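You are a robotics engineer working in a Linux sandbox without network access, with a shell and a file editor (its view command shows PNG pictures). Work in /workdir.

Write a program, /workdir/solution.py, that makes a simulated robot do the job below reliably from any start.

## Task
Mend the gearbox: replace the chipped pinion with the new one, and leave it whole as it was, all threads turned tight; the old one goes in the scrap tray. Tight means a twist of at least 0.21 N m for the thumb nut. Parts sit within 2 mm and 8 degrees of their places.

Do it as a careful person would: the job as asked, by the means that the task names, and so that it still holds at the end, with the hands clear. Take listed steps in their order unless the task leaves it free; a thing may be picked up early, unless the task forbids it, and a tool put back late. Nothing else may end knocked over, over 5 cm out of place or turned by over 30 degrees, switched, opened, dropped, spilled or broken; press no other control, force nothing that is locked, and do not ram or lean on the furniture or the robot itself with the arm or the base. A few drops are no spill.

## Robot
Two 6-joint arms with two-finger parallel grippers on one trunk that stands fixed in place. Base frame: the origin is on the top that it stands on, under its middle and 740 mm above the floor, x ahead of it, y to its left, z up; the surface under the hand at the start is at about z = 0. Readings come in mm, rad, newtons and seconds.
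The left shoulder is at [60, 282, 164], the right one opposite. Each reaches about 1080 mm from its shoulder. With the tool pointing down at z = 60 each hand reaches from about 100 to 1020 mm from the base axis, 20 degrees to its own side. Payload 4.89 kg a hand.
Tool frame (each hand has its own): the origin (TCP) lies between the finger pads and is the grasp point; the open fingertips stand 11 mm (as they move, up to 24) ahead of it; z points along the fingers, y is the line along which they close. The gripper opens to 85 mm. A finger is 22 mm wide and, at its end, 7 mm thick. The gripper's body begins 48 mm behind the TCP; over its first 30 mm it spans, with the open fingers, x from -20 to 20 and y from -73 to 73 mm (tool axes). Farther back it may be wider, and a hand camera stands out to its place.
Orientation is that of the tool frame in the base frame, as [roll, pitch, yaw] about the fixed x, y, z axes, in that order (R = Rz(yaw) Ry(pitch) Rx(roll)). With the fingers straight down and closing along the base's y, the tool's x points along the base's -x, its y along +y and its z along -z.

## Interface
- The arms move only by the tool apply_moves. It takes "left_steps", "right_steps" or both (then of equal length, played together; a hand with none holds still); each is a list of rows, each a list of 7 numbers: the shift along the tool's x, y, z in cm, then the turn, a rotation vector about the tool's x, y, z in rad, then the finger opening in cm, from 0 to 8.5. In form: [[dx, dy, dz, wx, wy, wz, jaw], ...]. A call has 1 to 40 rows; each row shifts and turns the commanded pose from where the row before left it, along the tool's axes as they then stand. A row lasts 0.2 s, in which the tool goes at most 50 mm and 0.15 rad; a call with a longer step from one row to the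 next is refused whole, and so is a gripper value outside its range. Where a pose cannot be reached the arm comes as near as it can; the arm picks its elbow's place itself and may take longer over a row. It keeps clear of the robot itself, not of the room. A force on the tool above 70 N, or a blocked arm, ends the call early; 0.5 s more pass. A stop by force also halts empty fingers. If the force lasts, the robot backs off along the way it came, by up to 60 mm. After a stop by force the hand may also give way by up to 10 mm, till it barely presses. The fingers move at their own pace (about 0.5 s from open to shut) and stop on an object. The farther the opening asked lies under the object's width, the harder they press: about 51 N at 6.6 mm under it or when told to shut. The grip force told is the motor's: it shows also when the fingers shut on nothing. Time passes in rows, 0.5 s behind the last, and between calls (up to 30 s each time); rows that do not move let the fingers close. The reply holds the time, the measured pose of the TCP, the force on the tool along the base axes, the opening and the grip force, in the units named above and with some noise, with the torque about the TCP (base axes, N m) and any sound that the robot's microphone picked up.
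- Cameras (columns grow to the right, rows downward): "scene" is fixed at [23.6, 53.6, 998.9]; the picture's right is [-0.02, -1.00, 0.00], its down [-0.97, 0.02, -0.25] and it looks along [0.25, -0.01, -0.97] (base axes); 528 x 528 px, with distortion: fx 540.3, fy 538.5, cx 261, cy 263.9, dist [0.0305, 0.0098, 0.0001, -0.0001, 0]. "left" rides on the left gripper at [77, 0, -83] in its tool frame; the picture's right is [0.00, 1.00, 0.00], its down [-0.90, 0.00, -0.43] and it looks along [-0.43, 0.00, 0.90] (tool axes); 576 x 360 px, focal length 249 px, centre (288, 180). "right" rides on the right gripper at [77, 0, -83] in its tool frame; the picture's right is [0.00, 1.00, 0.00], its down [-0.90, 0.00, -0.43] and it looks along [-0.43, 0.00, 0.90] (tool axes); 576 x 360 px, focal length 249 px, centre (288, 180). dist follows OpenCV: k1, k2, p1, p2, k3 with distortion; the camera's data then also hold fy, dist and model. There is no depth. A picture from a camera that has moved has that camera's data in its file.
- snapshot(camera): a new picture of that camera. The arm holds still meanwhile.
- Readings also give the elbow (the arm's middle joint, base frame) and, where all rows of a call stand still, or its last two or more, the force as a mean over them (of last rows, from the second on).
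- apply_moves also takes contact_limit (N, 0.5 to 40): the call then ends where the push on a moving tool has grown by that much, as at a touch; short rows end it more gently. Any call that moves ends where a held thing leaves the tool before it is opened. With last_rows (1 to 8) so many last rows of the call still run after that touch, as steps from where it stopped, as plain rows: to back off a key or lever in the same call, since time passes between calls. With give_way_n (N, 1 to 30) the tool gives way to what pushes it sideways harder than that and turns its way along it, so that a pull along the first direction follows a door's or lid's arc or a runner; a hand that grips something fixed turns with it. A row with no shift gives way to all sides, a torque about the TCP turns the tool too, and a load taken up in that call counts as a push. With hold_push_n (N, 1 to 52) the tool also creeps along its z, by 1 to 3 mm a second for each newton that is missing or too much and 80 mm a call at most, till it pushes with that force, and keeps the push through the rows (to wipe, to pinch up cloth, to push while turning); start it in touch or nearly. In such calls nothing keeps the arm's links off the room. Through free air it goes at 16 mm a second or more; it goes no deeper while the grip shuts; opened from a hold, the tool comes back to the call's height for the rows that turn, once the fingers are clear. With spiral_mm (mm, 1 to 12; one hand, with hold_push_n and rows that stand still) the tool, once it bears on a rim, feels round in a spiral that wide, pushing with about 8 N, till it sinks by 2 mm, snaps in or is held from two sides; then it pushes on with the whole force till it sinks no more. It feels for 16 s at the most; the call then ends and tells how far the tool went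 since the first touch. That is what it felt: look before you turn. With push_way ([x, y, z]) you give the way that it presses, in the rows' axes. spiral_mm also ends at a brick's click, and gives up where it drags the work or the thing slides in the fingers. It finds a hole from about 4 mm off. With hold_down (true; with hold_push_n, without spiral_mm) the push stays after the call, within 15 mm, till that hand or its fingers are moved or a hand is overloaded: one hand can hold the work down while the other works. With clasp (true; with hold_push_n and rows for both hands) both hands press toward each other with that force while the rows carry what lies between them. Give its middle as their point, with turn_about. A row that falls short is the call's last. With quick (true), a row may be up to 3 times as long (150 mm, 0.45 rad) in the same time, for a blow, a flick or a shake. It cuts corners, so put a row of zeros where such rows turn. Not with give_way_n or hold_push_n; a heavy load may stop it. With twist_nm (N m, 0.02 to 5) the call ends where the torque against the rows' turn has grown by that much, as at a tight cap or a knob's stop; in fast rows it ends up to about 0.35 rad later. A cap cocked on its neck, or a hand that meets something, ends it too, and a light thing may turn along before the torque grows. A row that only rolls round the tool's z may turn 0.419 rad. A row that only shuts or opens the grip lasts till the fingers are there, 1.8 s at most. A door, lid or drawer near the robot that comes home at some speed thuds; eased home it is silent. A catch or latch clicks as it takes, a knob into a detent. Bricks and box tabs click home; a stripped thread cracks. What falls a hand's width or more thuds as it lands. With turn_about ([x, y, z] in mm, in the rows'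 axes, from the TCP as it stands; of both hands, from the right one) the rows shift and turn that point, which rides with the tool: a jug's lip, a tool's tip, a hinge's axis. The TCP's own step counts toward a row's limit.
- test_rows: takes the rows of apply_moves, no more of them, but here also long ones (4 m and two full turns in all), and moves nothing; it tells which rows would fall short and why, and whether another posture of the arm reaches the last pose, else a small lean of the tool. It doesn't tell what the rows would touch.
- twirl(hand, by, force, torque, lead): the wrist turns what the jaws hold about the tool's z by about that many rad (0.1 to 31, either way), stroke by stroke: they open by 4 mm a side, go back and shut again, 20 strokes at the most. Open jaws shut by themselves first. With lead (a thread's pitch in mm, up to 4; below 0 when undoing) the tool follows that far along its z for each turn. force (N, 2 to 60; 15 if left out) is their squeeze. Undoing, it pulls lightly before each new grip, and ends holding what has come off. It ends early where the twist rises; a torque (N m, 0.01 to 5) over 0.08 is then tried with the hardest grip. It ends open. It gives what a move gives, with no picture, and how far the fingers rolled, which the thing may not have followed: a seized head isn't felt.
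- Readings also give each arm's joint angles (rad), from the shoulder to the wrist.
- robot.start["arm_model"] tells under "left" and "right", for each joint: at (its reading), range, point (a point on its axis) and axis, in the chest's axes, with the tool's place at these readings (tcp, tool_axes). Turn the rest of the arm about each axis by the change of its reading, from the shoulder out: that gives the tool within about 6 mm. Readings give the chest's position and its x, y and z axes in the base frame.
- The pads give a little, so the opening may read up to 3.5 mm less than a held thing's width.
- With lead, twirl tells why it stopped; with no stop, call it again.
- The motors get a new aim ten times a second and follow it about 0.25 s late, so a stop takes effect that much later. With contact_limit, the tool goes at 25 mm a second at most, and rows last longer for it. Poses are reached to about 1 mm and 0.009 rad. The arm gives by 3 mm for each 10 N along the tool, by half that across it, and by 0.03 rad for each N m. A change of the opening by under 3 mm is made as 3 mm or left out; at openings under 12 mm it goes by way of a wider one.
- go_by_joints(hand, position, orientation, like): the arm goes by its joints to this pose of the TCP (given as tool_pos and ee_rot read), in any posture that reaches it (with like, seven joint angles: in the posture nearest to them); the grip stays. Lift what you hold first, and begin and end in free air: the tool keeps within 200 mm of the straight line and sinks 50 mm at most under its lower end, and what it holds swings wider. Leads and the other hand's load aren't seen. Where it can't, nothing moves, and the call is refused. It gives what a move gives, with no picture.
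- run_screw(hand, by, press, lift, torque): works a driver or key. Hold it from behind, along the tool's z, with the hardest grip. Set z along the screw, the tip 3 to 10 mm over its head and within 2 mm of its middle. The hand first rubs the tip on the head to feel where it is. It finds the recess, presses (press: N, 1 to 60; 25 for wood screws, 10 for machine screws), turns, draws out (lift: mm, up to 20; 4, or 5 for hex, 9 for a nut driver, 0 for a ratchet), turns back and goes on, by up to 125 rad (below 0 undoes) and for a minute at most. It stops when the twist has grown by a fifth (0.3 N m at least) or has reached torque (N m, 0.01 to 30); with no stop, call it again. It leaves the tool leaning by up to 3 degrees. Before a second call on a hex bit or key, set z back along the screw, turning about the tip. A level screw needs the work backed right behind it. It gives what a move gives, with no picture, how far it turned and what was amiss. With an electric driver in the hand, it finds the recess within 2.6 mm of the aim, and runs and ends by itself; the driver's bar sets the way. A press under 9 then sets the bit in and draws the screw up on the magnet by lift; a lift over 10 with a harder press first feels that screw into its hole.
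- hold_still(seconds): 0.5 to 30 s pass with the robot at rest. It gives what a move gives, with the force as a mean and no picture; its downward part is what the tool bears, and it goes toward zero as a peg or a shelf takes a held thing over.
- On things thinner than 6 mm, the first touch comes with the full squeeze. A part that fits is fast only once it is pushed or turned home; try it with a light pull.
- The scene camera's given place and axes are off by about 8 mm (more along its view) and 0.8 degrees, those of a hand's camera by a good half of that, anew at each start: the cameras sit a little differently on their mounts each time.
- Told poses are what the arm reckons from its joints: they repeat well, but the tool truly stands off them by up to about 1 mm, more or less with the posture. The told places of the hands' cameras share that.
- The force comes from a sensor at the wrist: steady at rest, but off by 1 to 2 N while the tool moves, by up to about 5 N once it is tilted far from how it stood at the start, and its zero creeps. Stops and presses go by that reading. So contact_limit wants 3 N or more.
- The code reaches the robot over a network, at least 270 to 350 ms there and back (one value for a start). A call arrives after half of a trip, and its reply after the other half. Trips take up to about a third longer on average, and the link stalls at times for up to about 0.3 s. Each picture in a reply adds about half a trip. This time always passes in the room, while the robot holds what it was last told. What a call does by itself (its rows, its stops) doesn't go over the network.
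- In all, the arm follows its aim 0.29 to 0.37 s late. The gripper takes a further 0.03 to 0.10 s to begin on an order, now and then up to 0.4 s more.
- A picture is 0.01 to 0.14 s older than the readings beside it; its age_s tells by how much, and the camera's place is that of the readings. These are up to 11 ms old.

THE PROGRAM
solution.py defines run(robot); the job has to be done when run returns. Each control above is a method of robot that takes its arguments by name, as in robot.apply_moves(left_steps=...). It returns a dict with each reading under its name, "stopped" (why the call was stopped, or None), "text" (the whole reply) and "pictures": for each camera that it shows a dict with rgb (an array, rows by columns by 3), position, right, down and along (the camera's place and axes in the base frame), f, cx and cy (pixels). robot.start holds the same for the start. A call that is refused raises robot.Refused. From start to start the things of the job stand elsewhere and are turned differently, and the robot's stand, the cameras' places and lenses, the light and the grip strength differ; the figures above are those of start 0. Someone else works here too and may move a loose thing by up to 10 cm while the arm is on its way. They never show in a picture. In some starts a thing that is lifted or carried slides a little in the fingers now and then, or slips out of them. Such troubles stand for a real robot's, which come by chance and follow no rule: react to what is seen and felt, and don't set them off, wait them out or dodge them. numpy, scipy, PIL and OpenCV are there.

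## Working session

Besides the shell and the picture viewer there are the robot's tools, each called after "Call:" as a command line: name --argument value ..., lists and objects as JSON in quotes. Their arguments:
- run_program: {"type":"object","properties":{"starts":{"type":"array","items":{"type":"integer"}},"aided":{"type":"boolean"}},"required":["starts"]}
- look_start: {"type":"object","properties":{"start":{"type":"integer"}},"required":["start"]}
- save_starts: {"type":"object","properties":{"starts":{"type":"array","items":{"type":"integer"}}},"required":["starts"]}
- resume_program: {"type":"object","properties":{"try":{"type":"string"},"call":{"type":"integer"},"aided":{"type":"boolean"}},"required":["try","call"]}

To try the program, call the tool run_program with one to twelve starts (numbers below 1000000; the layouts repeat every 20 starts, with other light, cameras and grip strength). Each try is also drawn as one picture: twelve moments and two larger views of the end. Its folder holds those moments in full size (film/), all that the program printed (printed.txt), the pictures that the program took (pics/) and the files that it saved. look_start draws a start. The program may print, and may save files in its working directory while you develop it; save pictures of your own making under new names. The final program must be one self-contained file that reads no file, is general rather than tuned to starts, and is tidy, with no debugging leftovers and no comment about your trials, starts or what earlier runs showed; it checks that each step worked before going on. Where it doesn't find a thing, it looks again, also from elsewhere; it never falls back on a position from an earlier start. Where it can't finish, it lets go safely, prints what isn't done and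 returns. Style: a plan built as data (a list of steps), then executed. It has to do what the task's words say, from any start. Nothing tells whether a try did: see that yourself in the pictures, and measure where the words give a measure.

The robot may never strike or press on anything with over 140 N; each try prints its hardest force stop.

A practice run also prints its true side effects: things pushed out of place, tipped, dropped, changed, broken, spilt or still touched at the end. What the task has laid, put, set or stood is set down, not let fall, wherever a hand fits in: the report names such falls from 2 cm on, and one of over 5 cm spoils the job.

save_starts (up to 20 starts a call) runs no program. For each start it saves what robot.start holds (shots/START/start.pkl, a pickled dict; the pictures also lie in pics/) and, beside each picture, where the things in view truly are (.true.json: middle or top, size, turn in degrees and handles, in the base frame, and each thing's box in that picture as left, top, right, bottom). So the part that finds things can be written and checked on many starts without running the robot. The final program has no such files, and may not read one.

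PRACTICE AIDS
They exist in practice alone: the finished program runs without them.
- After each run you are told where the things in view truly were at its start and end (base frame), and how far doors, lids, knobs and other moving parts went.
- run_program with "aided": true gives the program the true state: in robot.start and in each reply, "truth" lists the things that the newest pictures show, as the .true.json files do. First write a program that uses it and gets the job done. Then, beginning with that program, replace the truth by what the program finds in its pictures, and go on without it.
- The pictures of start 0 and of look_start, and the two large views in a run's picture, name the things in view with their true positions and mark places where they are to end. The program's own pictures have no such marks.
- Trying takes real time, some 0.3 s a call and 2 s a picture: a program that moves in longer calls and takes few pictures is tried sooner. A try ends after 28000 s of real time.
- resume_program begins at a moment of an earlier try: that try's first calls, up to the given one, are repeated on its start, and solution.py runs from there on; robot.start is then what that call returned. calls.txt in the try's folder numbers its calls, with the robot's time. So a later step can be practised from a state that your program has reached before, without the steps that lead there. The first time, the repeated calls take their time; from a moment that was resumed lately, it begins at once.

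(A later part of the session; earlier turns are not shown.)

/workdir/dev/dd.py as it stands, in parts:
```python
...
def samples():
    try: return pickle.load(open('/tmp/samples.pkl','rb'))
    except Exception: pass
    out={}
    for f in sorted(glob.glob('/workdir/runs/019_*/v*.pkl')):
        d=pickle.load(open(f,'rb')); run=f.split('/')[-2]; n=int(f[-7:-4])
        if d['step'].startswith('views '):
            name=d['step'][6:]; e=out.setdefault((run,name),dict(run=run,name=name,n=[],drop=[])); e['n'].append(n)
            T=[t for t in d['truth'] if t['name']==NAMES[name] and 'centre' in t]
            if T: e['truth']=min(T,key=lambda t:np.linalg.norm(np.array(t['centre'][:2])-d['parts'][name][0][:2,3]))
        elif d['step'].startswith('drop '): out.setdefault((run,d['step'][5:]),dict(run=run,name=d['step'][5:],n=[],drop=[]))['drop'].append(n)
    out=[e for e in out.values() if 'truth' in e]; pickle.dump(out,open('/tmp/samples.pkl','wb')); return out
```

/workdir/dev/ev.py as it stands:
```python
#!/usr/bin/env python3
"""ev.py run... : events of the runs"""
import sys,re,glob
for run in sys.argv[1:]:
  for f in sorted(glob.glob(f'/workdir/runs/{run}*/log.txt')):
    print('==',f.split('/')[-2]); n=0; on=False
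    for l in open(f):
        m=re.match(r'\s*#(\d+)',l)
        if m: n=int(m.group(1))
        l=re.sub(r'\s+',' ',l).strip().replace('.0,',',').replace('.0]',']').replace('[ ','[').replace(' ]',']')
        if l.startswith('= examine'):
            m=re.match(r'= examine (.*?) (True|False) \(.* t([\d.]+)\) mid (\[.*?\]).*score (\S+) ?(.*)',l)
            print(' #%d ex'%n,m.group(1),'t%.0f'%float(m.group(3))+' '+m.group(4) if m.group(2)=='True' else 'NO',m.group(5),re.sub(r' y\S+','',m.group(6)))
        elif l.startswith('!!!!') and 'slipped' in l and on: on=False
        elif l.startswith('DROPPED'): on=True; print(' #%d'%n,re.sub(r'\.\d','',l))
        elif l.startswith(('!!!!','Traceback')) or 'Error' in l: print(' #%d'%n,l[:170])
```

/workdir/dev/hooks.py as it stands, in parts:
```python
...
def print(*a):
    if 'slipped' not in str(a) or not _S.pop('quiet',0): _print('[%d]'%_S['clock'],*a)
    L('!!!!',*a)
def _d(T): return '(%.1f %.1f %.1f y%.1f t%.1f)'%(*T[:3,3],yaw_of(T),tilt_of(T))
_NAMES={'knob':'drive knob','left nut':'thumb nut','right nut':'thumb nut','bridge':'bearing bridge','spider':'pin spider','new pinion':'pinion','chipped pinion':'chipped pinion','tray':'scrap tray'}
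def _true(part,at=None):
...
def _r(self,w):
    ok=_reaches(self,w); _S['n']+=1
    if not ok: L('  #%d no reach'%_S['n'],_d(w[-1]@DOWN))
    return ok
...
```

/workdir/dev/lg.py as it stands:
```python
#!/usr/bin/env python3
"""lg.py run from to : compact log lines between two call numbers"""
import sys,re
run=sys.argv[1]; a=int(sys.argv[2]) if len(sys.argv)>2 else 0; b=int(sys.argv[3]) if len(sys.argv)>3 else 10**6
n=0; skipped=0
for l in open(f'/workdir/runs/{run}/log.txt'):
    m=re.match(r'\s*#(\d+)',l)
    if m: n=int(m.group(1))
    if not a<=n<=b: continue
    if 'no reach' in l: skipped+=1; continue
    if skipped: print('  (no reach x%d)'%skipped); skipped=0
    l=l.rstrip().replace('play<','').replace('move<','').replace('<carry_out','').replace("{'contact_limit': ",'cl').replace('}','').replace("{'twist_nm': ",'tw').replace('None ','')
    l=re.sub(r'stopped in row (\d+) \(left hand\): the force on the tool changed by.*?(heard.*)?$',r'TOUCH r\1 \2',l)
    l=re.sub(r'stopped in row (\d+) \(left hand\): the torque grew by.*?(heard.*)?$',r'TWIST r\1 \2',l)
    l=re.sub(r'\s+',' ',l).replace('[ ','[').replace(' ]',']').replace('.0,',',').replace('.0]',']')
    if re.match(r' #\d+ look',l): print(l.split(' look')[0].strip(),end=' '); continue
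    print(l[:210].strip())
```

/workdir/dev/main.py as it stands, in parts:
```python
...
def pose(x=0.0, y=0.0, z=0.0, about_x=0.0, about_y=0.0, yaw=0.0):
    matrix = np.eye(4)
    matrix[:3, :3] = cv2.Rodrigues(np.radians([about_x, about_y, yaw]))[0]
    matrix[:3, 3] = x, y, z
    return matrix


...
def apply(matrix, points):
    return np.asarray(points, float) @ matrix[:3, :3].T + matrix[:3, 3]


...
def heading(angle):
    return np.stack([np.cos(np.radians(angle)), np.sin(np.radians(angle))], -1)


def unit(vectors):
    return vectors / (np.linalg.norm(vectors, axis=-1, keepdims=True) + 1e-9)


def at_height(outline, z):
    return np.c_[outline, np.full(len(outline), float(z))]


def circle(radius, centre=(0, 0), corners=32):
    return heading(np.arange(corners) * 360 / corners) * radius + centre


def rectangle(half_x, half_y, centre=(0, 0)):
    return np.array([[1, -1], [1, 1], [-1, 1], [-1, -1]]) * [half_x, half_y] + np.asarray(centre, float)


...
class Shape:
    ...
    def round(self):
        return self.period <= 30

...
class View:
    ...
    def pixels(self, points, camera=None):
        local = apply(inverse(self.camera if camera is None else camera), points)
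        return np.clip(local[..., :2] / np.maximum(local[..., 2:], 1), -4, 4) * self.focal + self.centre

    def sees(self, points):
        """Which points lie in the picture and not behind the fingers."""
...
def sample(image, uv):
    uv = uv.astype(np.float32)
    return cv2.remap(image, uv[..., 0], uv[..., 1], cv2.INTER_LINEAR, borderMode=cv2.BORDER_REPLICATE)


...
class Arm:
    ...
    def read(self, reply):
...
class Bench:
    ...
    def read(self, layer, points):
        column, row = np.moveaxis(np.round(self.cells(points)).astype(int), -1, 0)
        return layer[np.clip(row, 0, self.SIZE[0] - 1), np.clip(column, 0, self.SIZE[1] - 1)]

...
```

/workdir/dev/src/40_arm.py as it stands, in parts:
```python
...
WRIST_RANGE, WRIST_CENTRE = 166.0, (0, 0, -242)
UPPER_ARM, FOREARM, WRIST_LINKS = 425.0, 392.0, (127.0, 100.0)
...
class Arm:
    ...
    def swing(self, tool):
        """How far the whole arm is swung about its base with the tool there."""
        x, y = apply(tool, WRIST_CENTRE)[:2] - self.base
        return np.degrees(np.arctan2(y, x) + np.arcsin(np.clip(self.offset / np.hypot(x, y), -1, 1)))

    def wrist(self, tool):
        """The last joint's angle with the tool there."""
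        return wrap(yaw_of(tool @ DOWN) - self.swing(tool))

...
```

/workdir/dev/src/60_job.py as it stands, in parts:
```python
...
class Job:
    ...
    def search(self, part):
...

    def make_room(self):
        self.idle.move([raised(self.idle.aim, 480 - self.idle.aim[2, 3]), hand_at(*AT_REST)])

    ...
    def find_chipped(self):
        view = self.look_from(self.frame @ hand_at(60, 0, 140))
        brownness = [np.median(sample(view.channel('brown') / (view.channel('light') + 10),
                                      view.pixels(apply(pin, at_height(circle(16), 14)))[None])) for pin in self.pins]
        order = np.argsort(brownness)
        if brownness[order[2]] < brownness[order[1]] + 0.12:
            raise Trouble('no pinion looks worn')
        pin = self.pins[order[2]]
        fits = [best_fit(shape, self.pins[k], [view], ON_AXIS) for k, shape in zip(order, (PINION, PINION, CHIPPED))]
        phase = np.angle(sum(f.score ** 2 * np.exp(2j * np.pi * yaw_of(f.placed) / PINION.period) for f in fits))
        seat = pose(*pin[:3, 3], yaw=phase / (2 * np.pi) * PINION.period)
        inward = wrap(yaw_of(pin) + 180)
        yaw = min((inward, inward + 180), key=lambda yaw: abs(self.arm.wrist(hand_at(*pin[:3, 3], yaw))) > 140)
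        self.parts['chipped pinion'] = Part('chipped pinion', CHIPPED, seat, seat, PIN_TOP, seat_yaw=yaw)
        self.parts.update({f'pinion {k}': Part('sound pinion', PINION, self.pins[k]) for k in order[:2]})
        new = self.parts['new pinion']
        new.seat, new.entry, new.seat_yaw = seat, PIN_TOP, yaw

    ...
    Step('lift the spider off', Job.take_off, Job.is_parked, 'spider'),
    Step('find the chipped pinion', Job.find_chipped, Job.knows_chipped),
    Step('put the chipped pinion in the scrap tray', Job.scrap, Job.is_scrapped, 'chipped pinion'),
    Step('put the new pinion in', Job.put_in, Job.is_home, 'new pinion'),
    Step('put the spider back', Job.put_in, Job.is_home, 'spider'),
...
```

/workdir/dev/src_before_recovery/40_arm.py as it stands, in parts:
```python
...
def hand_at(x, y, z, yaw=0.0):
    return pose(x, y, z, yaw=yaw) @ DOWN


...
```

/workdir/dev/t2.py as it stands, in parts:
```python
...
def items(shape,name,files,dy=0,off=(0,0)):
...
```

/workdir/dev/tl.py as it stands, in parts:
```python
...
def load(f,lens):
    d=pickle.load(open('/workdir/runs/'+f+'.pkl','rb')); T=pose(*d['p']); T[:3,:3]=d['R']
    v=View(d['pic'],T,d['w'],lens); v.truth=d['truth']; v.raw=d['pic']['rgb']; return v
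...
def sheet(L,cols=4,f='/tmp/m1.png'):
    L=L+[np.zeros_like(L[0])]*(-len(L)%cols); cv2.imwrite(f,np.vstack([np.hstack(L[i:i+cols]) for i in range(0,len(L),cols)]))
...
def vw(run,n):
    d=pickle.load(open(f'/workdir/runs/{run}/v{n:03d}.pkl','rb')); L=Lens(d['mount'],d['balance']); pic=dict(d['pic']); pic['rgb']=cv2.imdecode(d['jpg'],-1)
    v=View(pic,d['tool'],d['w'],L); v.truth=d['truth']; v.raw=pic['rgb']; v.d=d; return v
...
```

View /tmp/m1.png

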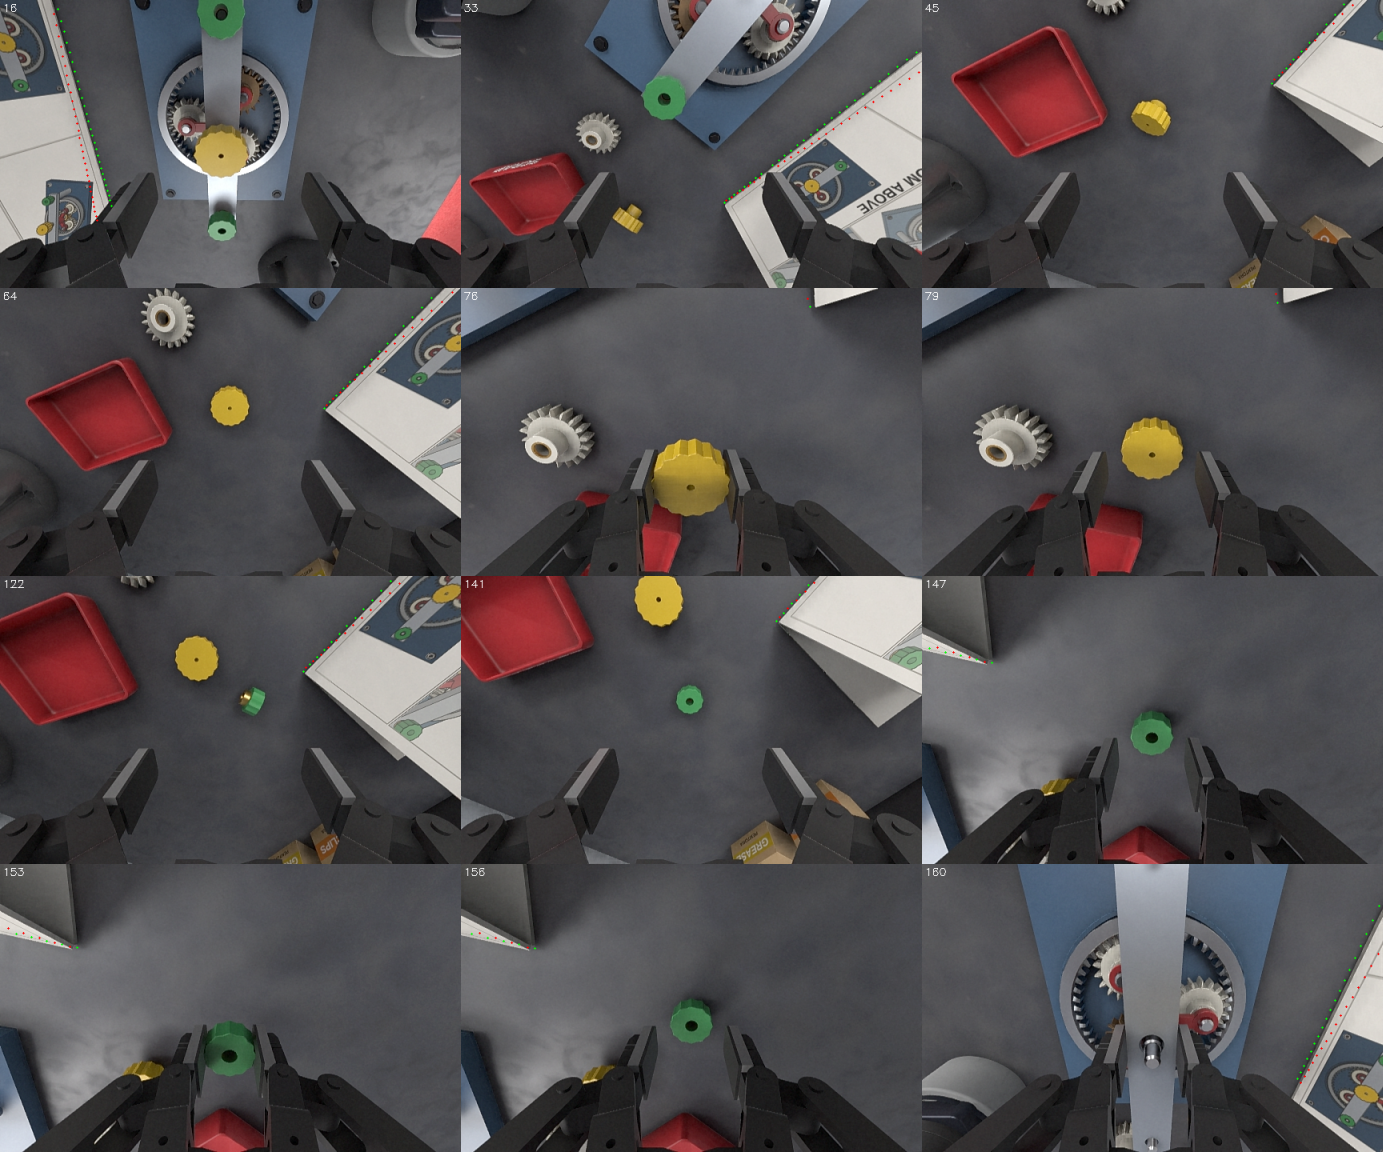

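```bash
cd /workdir/dev; ./lg.py 020_start1 158 171 | cut -c1-170; cat > t12.py <<'E'
exec(open('/workdir/dev/tl.py').read())
L=[]
for run in sys.argv[1:]:
    s=pickle.load(open(sorted(glob.glob(f'/workdir/runs/{run}/s[0-9]*.pkl'))[3],'rb'))
    C=s['clutter'].astype(float); im=np.zeros(C.shape+(3,),np.uint8); im[s['bare']]=(90,90,90)
    im[C>0]=cv2.applyColorMap((C/280*255).astype(np.uint8),cv2.COLORMAP_JET)[C>0]
    T={}
    for f in sorted(glob.glob(f'/workdir/runs/{run}/v*.pkl'))[:7]:
        for t in pickle.load(open(f,'rb'))['truth'] or []:
            if 'size' in t and 'centre' in t and ('leaflet' in t['name'] or 'carton' in t['name']): T.setdefault(t['name'],t)
    for t in T.values():
        P=apply(pose(*t['centre'][:2],yaw=t['yaw']),at_height(rectangle(t['size'][0]/2,t['size'][1]/2),0))
        cv2.polylines(im,[np.round((P[:,:2]-[-100,-600])/2.5).astype(np.int32)],True,(255,255,255),1)
    L.append(im[60:520,100:360])
sheet(L,6)
E
python3 t12.py 020_start{1,3,4,5,6,8}
```

```text
#158 t427 _move n6 cl5 (199.7 119.8 91.2 y-89.9 t0.1) F [0. -0.3 -0.3] T0.01 w42.5 g0
#159 t428 seize<g n1 (199.7 119.8 90.7 y-89.8 t0.0) F [0. -0.2 -0.1] T0.03 w29.9 g44
#160 = seize bridge (199.3 119.4 66.0 y-0.0 t0.0) mid [199.3 119.4 71.] grasp (0.4 -0.4 -24.7 y89.7 t0.0) score [0.87] TRUE [199, 120, 71] y-90.0 t0
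#162 t431 _move n3 (199.6 119.9 127.3 y-89.9 t0.1) F [-0.2 -0.1 -2.4] T-0.01 w29.9 g44
#164 t436 _move n19 (284.1 365.1 104.7 y-16.2 t0.8) F [-0.4 -0.4 -2.2] T0.00 w29.9 g43
#165 t438 _park<take_off n5 (281.5 343.2 104.9 y-16.3 t0.8) F [-0. -0.2 -0.4] T-0.01 w55.4 g0
DROPPED bridge (284.0 365.4 105.1 y-16.2 t1.0)
!!!! Could not lift the bridge off: the bridge has slipped out of the fingers.
#166 t439 let_go n1 (281.5 343.2 104.9 y-16.3 t0.8) F [-0. -0.1 -0.5] T0.00 w65.5 g0
#167 t440 let_go n3 (282.1 343.4 149.6 y-16.3 t0.8) F [-0.1 -0.2 -1.] T-0.01 w65.5 g0
#169 t444 look_from<look_at n13 (281.4 343.6 213.4 y-104.3 t0.2) F [-0.4 -0.4 -0.9] T-0.02 w85.3 g0
#170 Traceback (most recent call last):
  File "/workdir/dev/t12.py", line 4, in <module>
    s=pickle.load(open(sorted(glob.glob(f'/workdir/runs/{run}/s[0-9]*.pkl'))[3],'rb'))
                       ~~~~~~~~~~~~~~~~~~~~~~~~~~~~~~~~~~~~~~~~~~~~~~~~~~~~~^^^
IndexError: list index out of range
```

View /tmp/m1.png

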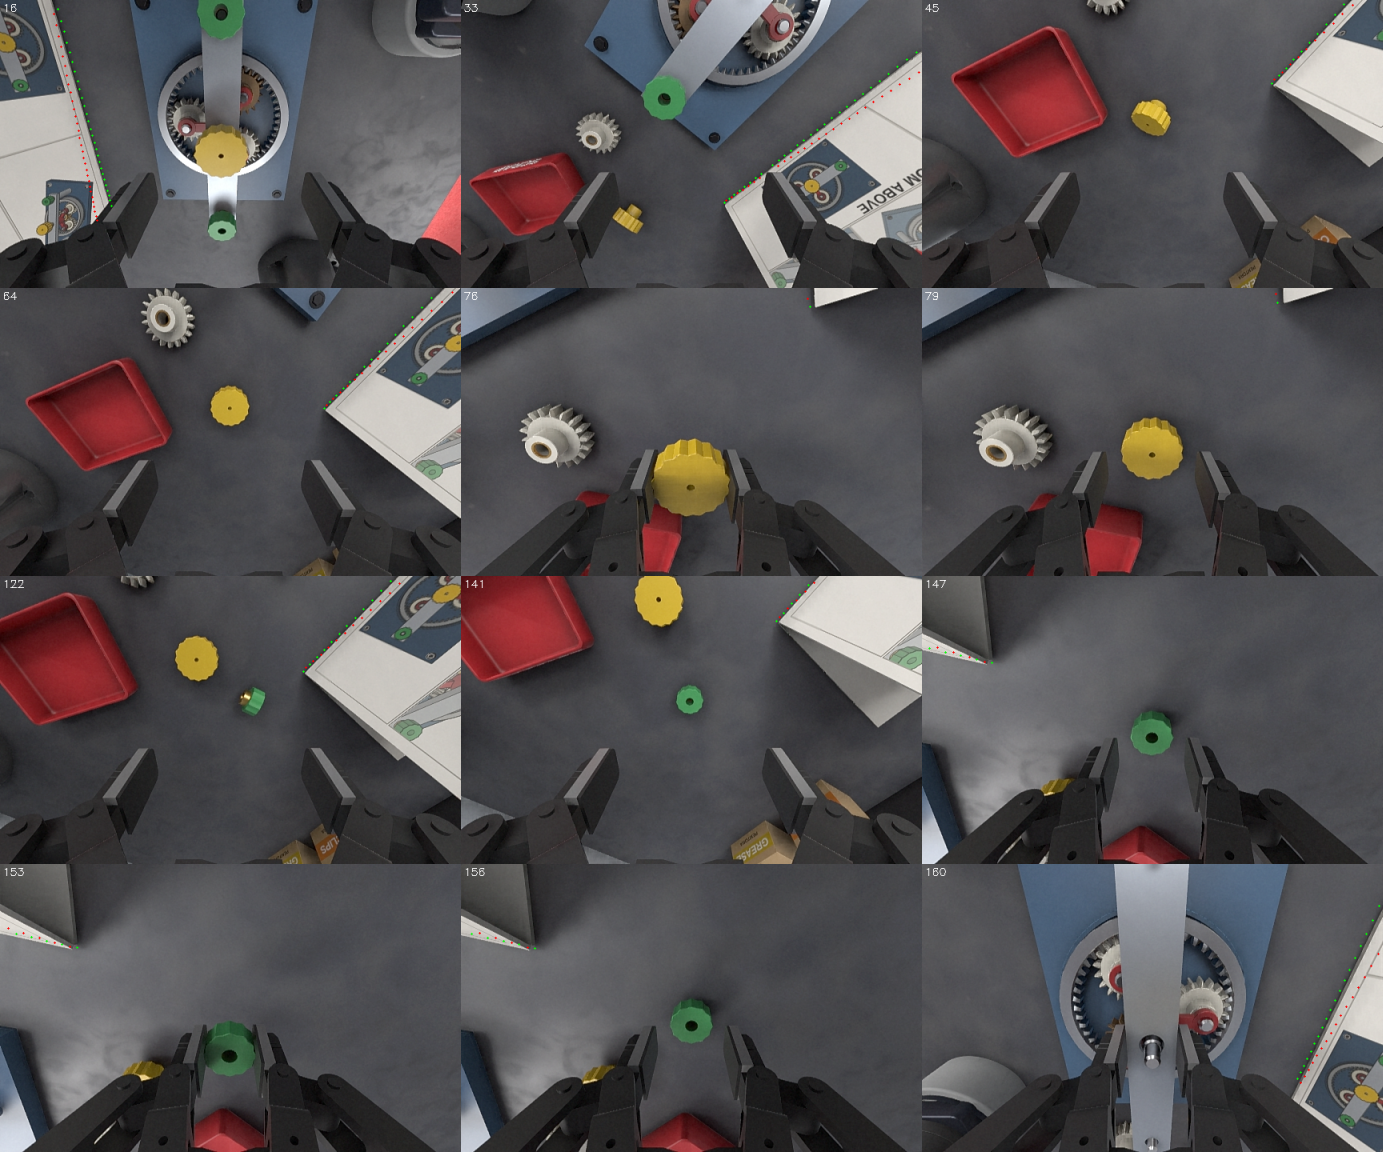

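```bash
cd /workdir/dev; for r in ../runs/020_*; do echo $r $(ls $r/s[0-9]*.pkl | wc -l) $(ls $r/v*.pkl | wc -l) $(du -sm $r | cut -f1); done; df -h /workdir | tail -1; python3 t12.py 020_start{1,3,4,6,8}
```

```text
../runs/020_start1 6 50 36
../runs/020_start3 5 27 22
../runs/020_start4 10 146 93
../runs/020_start5 3 132 71
../runs/020_start6 14 173 116
../runs/020_start8 14 231 148
/dev/vda        252G  3.5G   78G   5% /
```

View /tmp/m1.png

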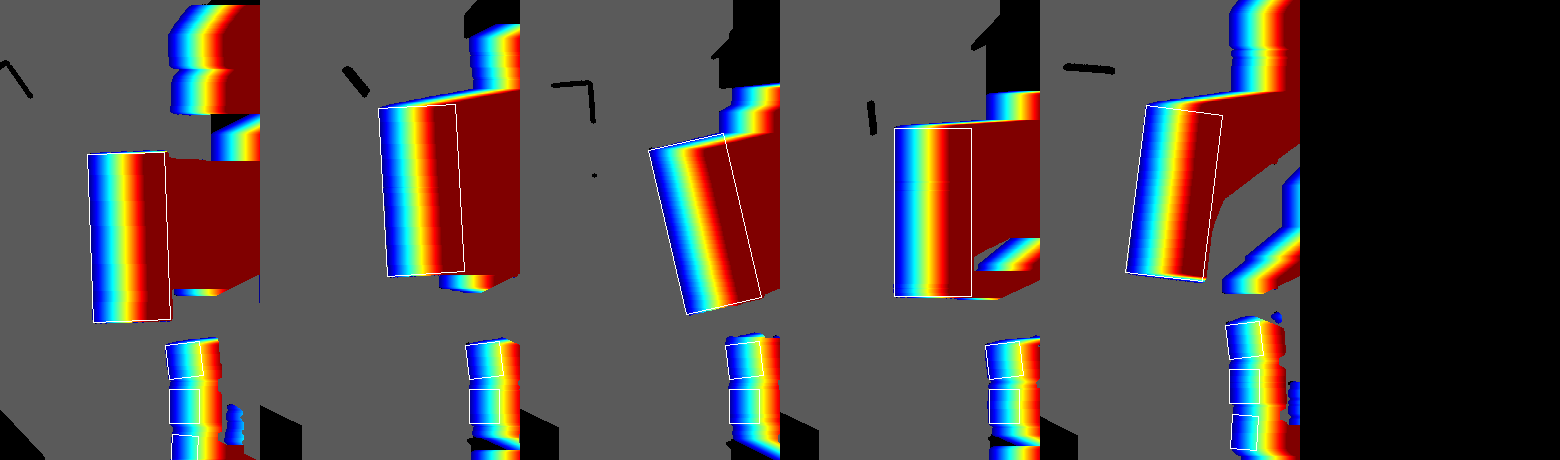

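```bash
cd /workdir/dev; cat > t13.py <<'E'
exec(open('/workdir/dev/tl.py').read())
import re
# hues
from collections import defaultdict
H=defaultdict(list)
for run in sorted(glob.glob('/workdir/runs/018_*')+glob.glob('/workdir/runs/019_*')):
    run=run.split('/')[-1]; got=defaultdict(list)
    for f in sorted(glob.glob(f'/workdir/runs/{run}/v*.pkl'))[3:45:2]:
        v=vw(run,int(f[-7:-4]))
        for t in v.truth or []:
            spec={'drive knob':(14,14),'thumb nut':(10,10.5),'chipped pinion':(16,0),'pin spider':(10.5,10),'scrap tray':(25,-11),'pinion':(16,0)}.get(t['name'])
            if spec and 'centre' in t and t['tilt']==0:
                c=np.array(t['centre']); 
                if t['name']=='pin spider' and c[2]>20: continue
                if t['name']=='pin spider': continue
                if 'pinion' in t['name'] and v.d['step'][:16] not in('find the chipped','put the chipped ','put the new pini'): continue
                P=at_height(circle(spec[0],c[:2]),c[2]+spec[1]); s=v.sees(P)
                if s.mean()>.9: got[t['name']].append(np.median(sample(v.rgb,v.pixels(P)[None])[0],0)*v.lens.balance)
    for k,x in got.items():
        r,g,b=np.median(x,0); a_,b_=r-(g+b)/2,.866*(g-b); H[k].append((np.degrees(np.arctan2(b_,a_)),np.hypot(a_,b_)/(.3*r+.4*g+.3*b+10)))
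for k,x in H.items(): x=np.array(x); print(k,len(x),'hue',np.percentile(x[:,0],[0,50,100]),'sat',np.percentile(x[:,1],[0,50,100]))
# reach
s=pickle.load(open('/workdir/runs/020_start1/s000.pkl','rb')); m=s['model']['left']; J=np.array(m['point'])+[0,0,164]; print(np.round(J),m['range'])
exec(open('/workdir/dev/src/40_arm.py').read())
A=Arm.__new__(Arm); A.shoulder,A.base=J[0],J[0,:2]; x,y=J[-1,:2]-A.base; A.offset=np.hypot(x,y)*np.sin(m['at'][0]*m['axis'][0][2]-np.arctan2(y,x))
def span(t):
    third, across = apply(t, WRIST_CENTRE), np.append(heading(A.swing(t) + 90), 0)
    first = third + WRIST_LINKS[1] * unit(np.cross(across, t[:3, 2])) + WRIST_LINKS[0] * across
    return np.linalg.norm(first-A.shoulder)
ok,no=[],[]
for f in glob.glob('/workdir/runs/0[12]*/log.txt'):
    for l in open(f):
        m_=re.search(r'#\d+ (no reach|t\d+ .*?) \(([-\d.]+) ([-\d.]+) ([-\d.]+) y([-\d.]+) t([\d.]+)\)',l)
        if m_ and float(m_.group(6))<2 and 'make_room' not in l:
            v=[float(x) for x in m_.groups()[1:5]]; t=hand_at(*v); (no if m_.group(1)=='no reach' else ok).append((span(t),*v,A.wrist(t)))
ok,no=np.array(ok),np.array(no); print(len(ok),len(no)); print('ok spans',np.percentile(ok[:,0],[0,.5,2,10,90,100]))
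import collections
print(sorted(collections.Counter((int(r[0]//10*10),int(r[1]//20*20),int(r[2]//20*20),int(r[3]//20*20)) for r in no).items()))
E
python3 t13.py
```

```text
thumb nut 20 hue [122.75 127.32 130.62] sat [0.4  0.58 0.74]
drive knob 20 hue [44.35 46.37 48.02] sat [0.96 1.   1.05]
scrap tray 17 hue [-1.55 -0.82  1.23] sat [1.18 1.32 1.56]
pinion 11 hue [41.03 46.61 53.14] sat [0.09 0.12 0.14]
chipped pinion 1 hue [29.65 29.65 29.65] sat [0.55 0.55 0.55]
[[ 60. 420. 164.]
 [107. 290. 164.]
 [107. 290. 164.]
 [105. 429. 587.]
 [473. 562. 564.]
 [516. 443. 564.]
 [610. 477. 464.]] [[-2.96706, 2.96706], [-1.65806, 1.95477], [0.0, 0.0], [0.03491, 2.86234], [-1.15192, 4.76475], [-2.96706, 2.96706], [-3.05433, 3.05433]]
4380 559
ok spans [156.66 198.   220.84 252.96 501.91 771.  ]
[((110, 220, 340, 20), 11), ((110, 240, 340, 20), 5), ((110, 240, 360, 20), 23), ((120, 260, 360, 20), 12), ((130, 260, 340, 20), 11), ((130, 260, 360, 20), 5), ((130, 260, 380, 20), 5), ((130, 280, 360, 20), 6), ((130, 280, 380, 20), 6), ((140, 280, 340, 20), 6), ((140, 280, 400, 20), 11), ((220, 360, 460, 40), 18), ((220, 360, 480, 40), 15), ((230, 360, 520, 40), 18), ((230, 360, 540, 40), 18), ((240, 380, 520, 40), 18), ((240, 380, 540, 40), 15), ((250, 380, 480, 40), 15), ((250, 400, 480, 40), 18), ((260, -100, 480, 180), 3), ((260, 400, 460, 40), 18), ((260, 400, 480, 40), 15), ((270, -100, 560, 180), 3), ((270, 380, 560, 40), 18), ((270, 400, 560, 40), 18), ((280, -80, 600, 180), 1), ((290, -80, 520, 200), 3), ((290, -60, 560, 200), 1), ((290, 340, 300, 140), 1), ((290, 400, 580, 40), 36), ((300, -80, 440, 200), 3), ((300, 260, 360, 200), 2), ((320, 220, 20, 40), 44), ((330, -40, 400, 220), 3), ((330, -40, 480, 220), 3), ((330, -20, 520, 220), 1), ((360, 20, 360, 260), 2), ((370, 0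, 420, 260), 3), ((370, 20, 460, 260), 1), ((370, 300, 100, 180), 3), ((390, 20, 360, 280), 1), ((420, 300, 100, 260), 2), ((420, 320, 60, 200), 3), ((440, 200, -120, 40), 33), ((470, 320, 60, 280), 2), ((480, 340, 20, 220), 3), ((490, 300, -20, 220), 1), ((510, 280, -80, 200), 1), ((510, 300, -20, 260), 3), ((530, 280, -140, 160), 1), ((530, 280, -80, 220), 3), ((530, 340, 20, 300), 2), ((550, 280, -140, 200), 3), ((550, 360, -40, 260), 3), ((560, 260, -180, 140), 1), ((560, 300, -20, 340), 2), ((580, 260, -180, 180), 3), ((580, 280, -80, 300), 2), ((580, 320, -220, 40), 33), ((590, 280, -140, 280), 2), ((590, 320, -240, 40), 33), ((600, 360, -40, 340), 2), ((610, 260, -180, 260), 2)]
```

```bash
cd /workdir/dev; for r in ../runs/020_*; do echo $r $(grep -c "no reach" $r/log.txt); done; ./lg.py 020_start4 328 372 | cut -c1-200; ./lg.py 020_start6 212 245 | cut -c1-180;  ./ev.py 020_start4 | tail -12 | cut -c1-100
```

```text
../runs/020_start1 26
../runs/020_start3 0
../runs/020_start4 73
../runs/020_start5 0
../runs/020_start6 28
../runs/020_start8 4
#328 t936 look_from<look_at n18 (33.7 766.9 151.9 y117.0 t0.1) F [0.7 -0.1 -0.4] T-0.01 w85.3 g0
#329 #331 t942 look_from<look_at n18 (32.8 766.9 152.8 y-122.7 t0.2) F [0.9 -0.2 -0.1] T-0.01 w85.3 g0
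#332 = examine chipped pinion False (290.3 -94.8 0.0 y0.0 t0.0) mid [290.3 -94.8 14.] score 0.4 TRUE [283, -85, 14] y-142.0 t0
!!!! Could not put the chipped pinion in the scrap tray: the chipped pinion is not to be seen.
#333 t956 let_go n1 (32.8 766.9 152.8 y-122.7 t0.2) F [1. -0.3 -0.1] T-0.02 w85.3 g0
#334 t957 let_go n1 (32.8 766.9 152.8 y-122.7 t0.2) F [1. -0.3 -0.1] T-0.02 w85.3 g0
  (no reach x4)
#339   (no reach x4)
#344   (no reach x4)
#349   (no reach x4)
#354 = examine tray False (271.3 -173.6 0.0 y85.6 t0.0) mid [271.3 -173.6 15.] score None
  (no reach x4)
#359 #361 t976 look_from<look_at n29 (-89.7 649.8 186.5 y32.3 t0.4) F [1.6 0.3 -0.5] T0.00 w85.3 g0
#362 #364 t982 look_from<look_at n18 (-89.2 649.0 188.1 y152.5 t0.5) F [1.4 0. 0.1] T-0.02 w85.3 g0
#365 #367 t987 look_from<look_at n17 (-89.8 649.4 187.6 y-87.7 t0.2) F [1. 0.6 -0.4] T-0.01 w85.3 g0
#368 = examine tray False (271.3 -173.6 0.0 y85.6 t0.0) mid [271.3 -173.6 15.] score 0.21
#370 t997 look_from<look_at n37 (-90.6 879.7 187.3 y4.2 t0.0) F [0.6 0.2 -0.2] T0.00 w85.3 g0
#371 
#212 = examine left nut True (308.3 372.9 20.7 y-154.6 t177.5) mid [308.5 373.3 10.2] score 0.89
  (no reach x23)
#237 t557 _move n34 (310.5 376.9 55.7 y-114.7 t7.5) F [-0.5 0.1 0.1] T0.01 w42.3 g0
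#238 t560 _move n9 cl5 (309.6 375.9 24.4 y-114.6 t7.8) F [-0.1 0.5 0.6] T0.00 w42.3 g0
#239 t562 seize<g n1 (309.6 375.8 25.0 y-114.6 t7.8) F [-0.1 0.2 1.6] T-0.02 w30.0 g41
#240 = seize left nut (308.3 372.9 20.7 y-154.6 t177.5) mid [308.5 373.3 10.2] grasp (2.6 0.0 -4.7 y-33.4 t169.8) score [0.58] TRUE [308, 373, 11] y-175.0 t180
#242 t566 _move n10 (386.7 512.8 63.3 y-124.6 t10.0) F [-0.1 0. 0.1] T-0.01 w30.0 g40
#243 = track_held left nut (385.3 510.9 60.8 y-149.2 t176.4) mid [384.9 510.3 50.3] grasp (1.9 -0.1 -2.9 y-36.1 t173.5) score 0.55 TRUE [385, 510, 49] y175.0 t178
#244 t570 set_down<park n15 cl3 (386.0 512.1 25.1 y-124.0 t6.6) F [-0.1 0.4 0.6] T-0.01 w30.0 g41 TOUCH r13
#245 t573 release<set_down n5 (385.7 511.5 57.1 y-124.0 t6.6) F [0.1 0.6 -0.1] T0.01 w42.8 g0
 #332 !!!! Could not put the chipped pinion in the scrap tray: the chipped pinion is not to be seen.
 #354 ex tray NO None 
 #368 ex tray NO 0.21 
 #377 ex tray NO 0.2 
 #391 ex tray NO 0.22 
 #411 ex tray NO 0.49 
 #426 ex tray NO 0.49 
 #444 ex tray NO 0.26 
 #453 ex tray NO 0.31 
 #482 ex tray NO None 
 #482 !!!! Could not put the chipped pinion in the scrap tray: the tray is not to be seen.
 #484 !!!! Not done: put the chipped pinion in the scrap tray; put the new pinion in; put the spider
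```

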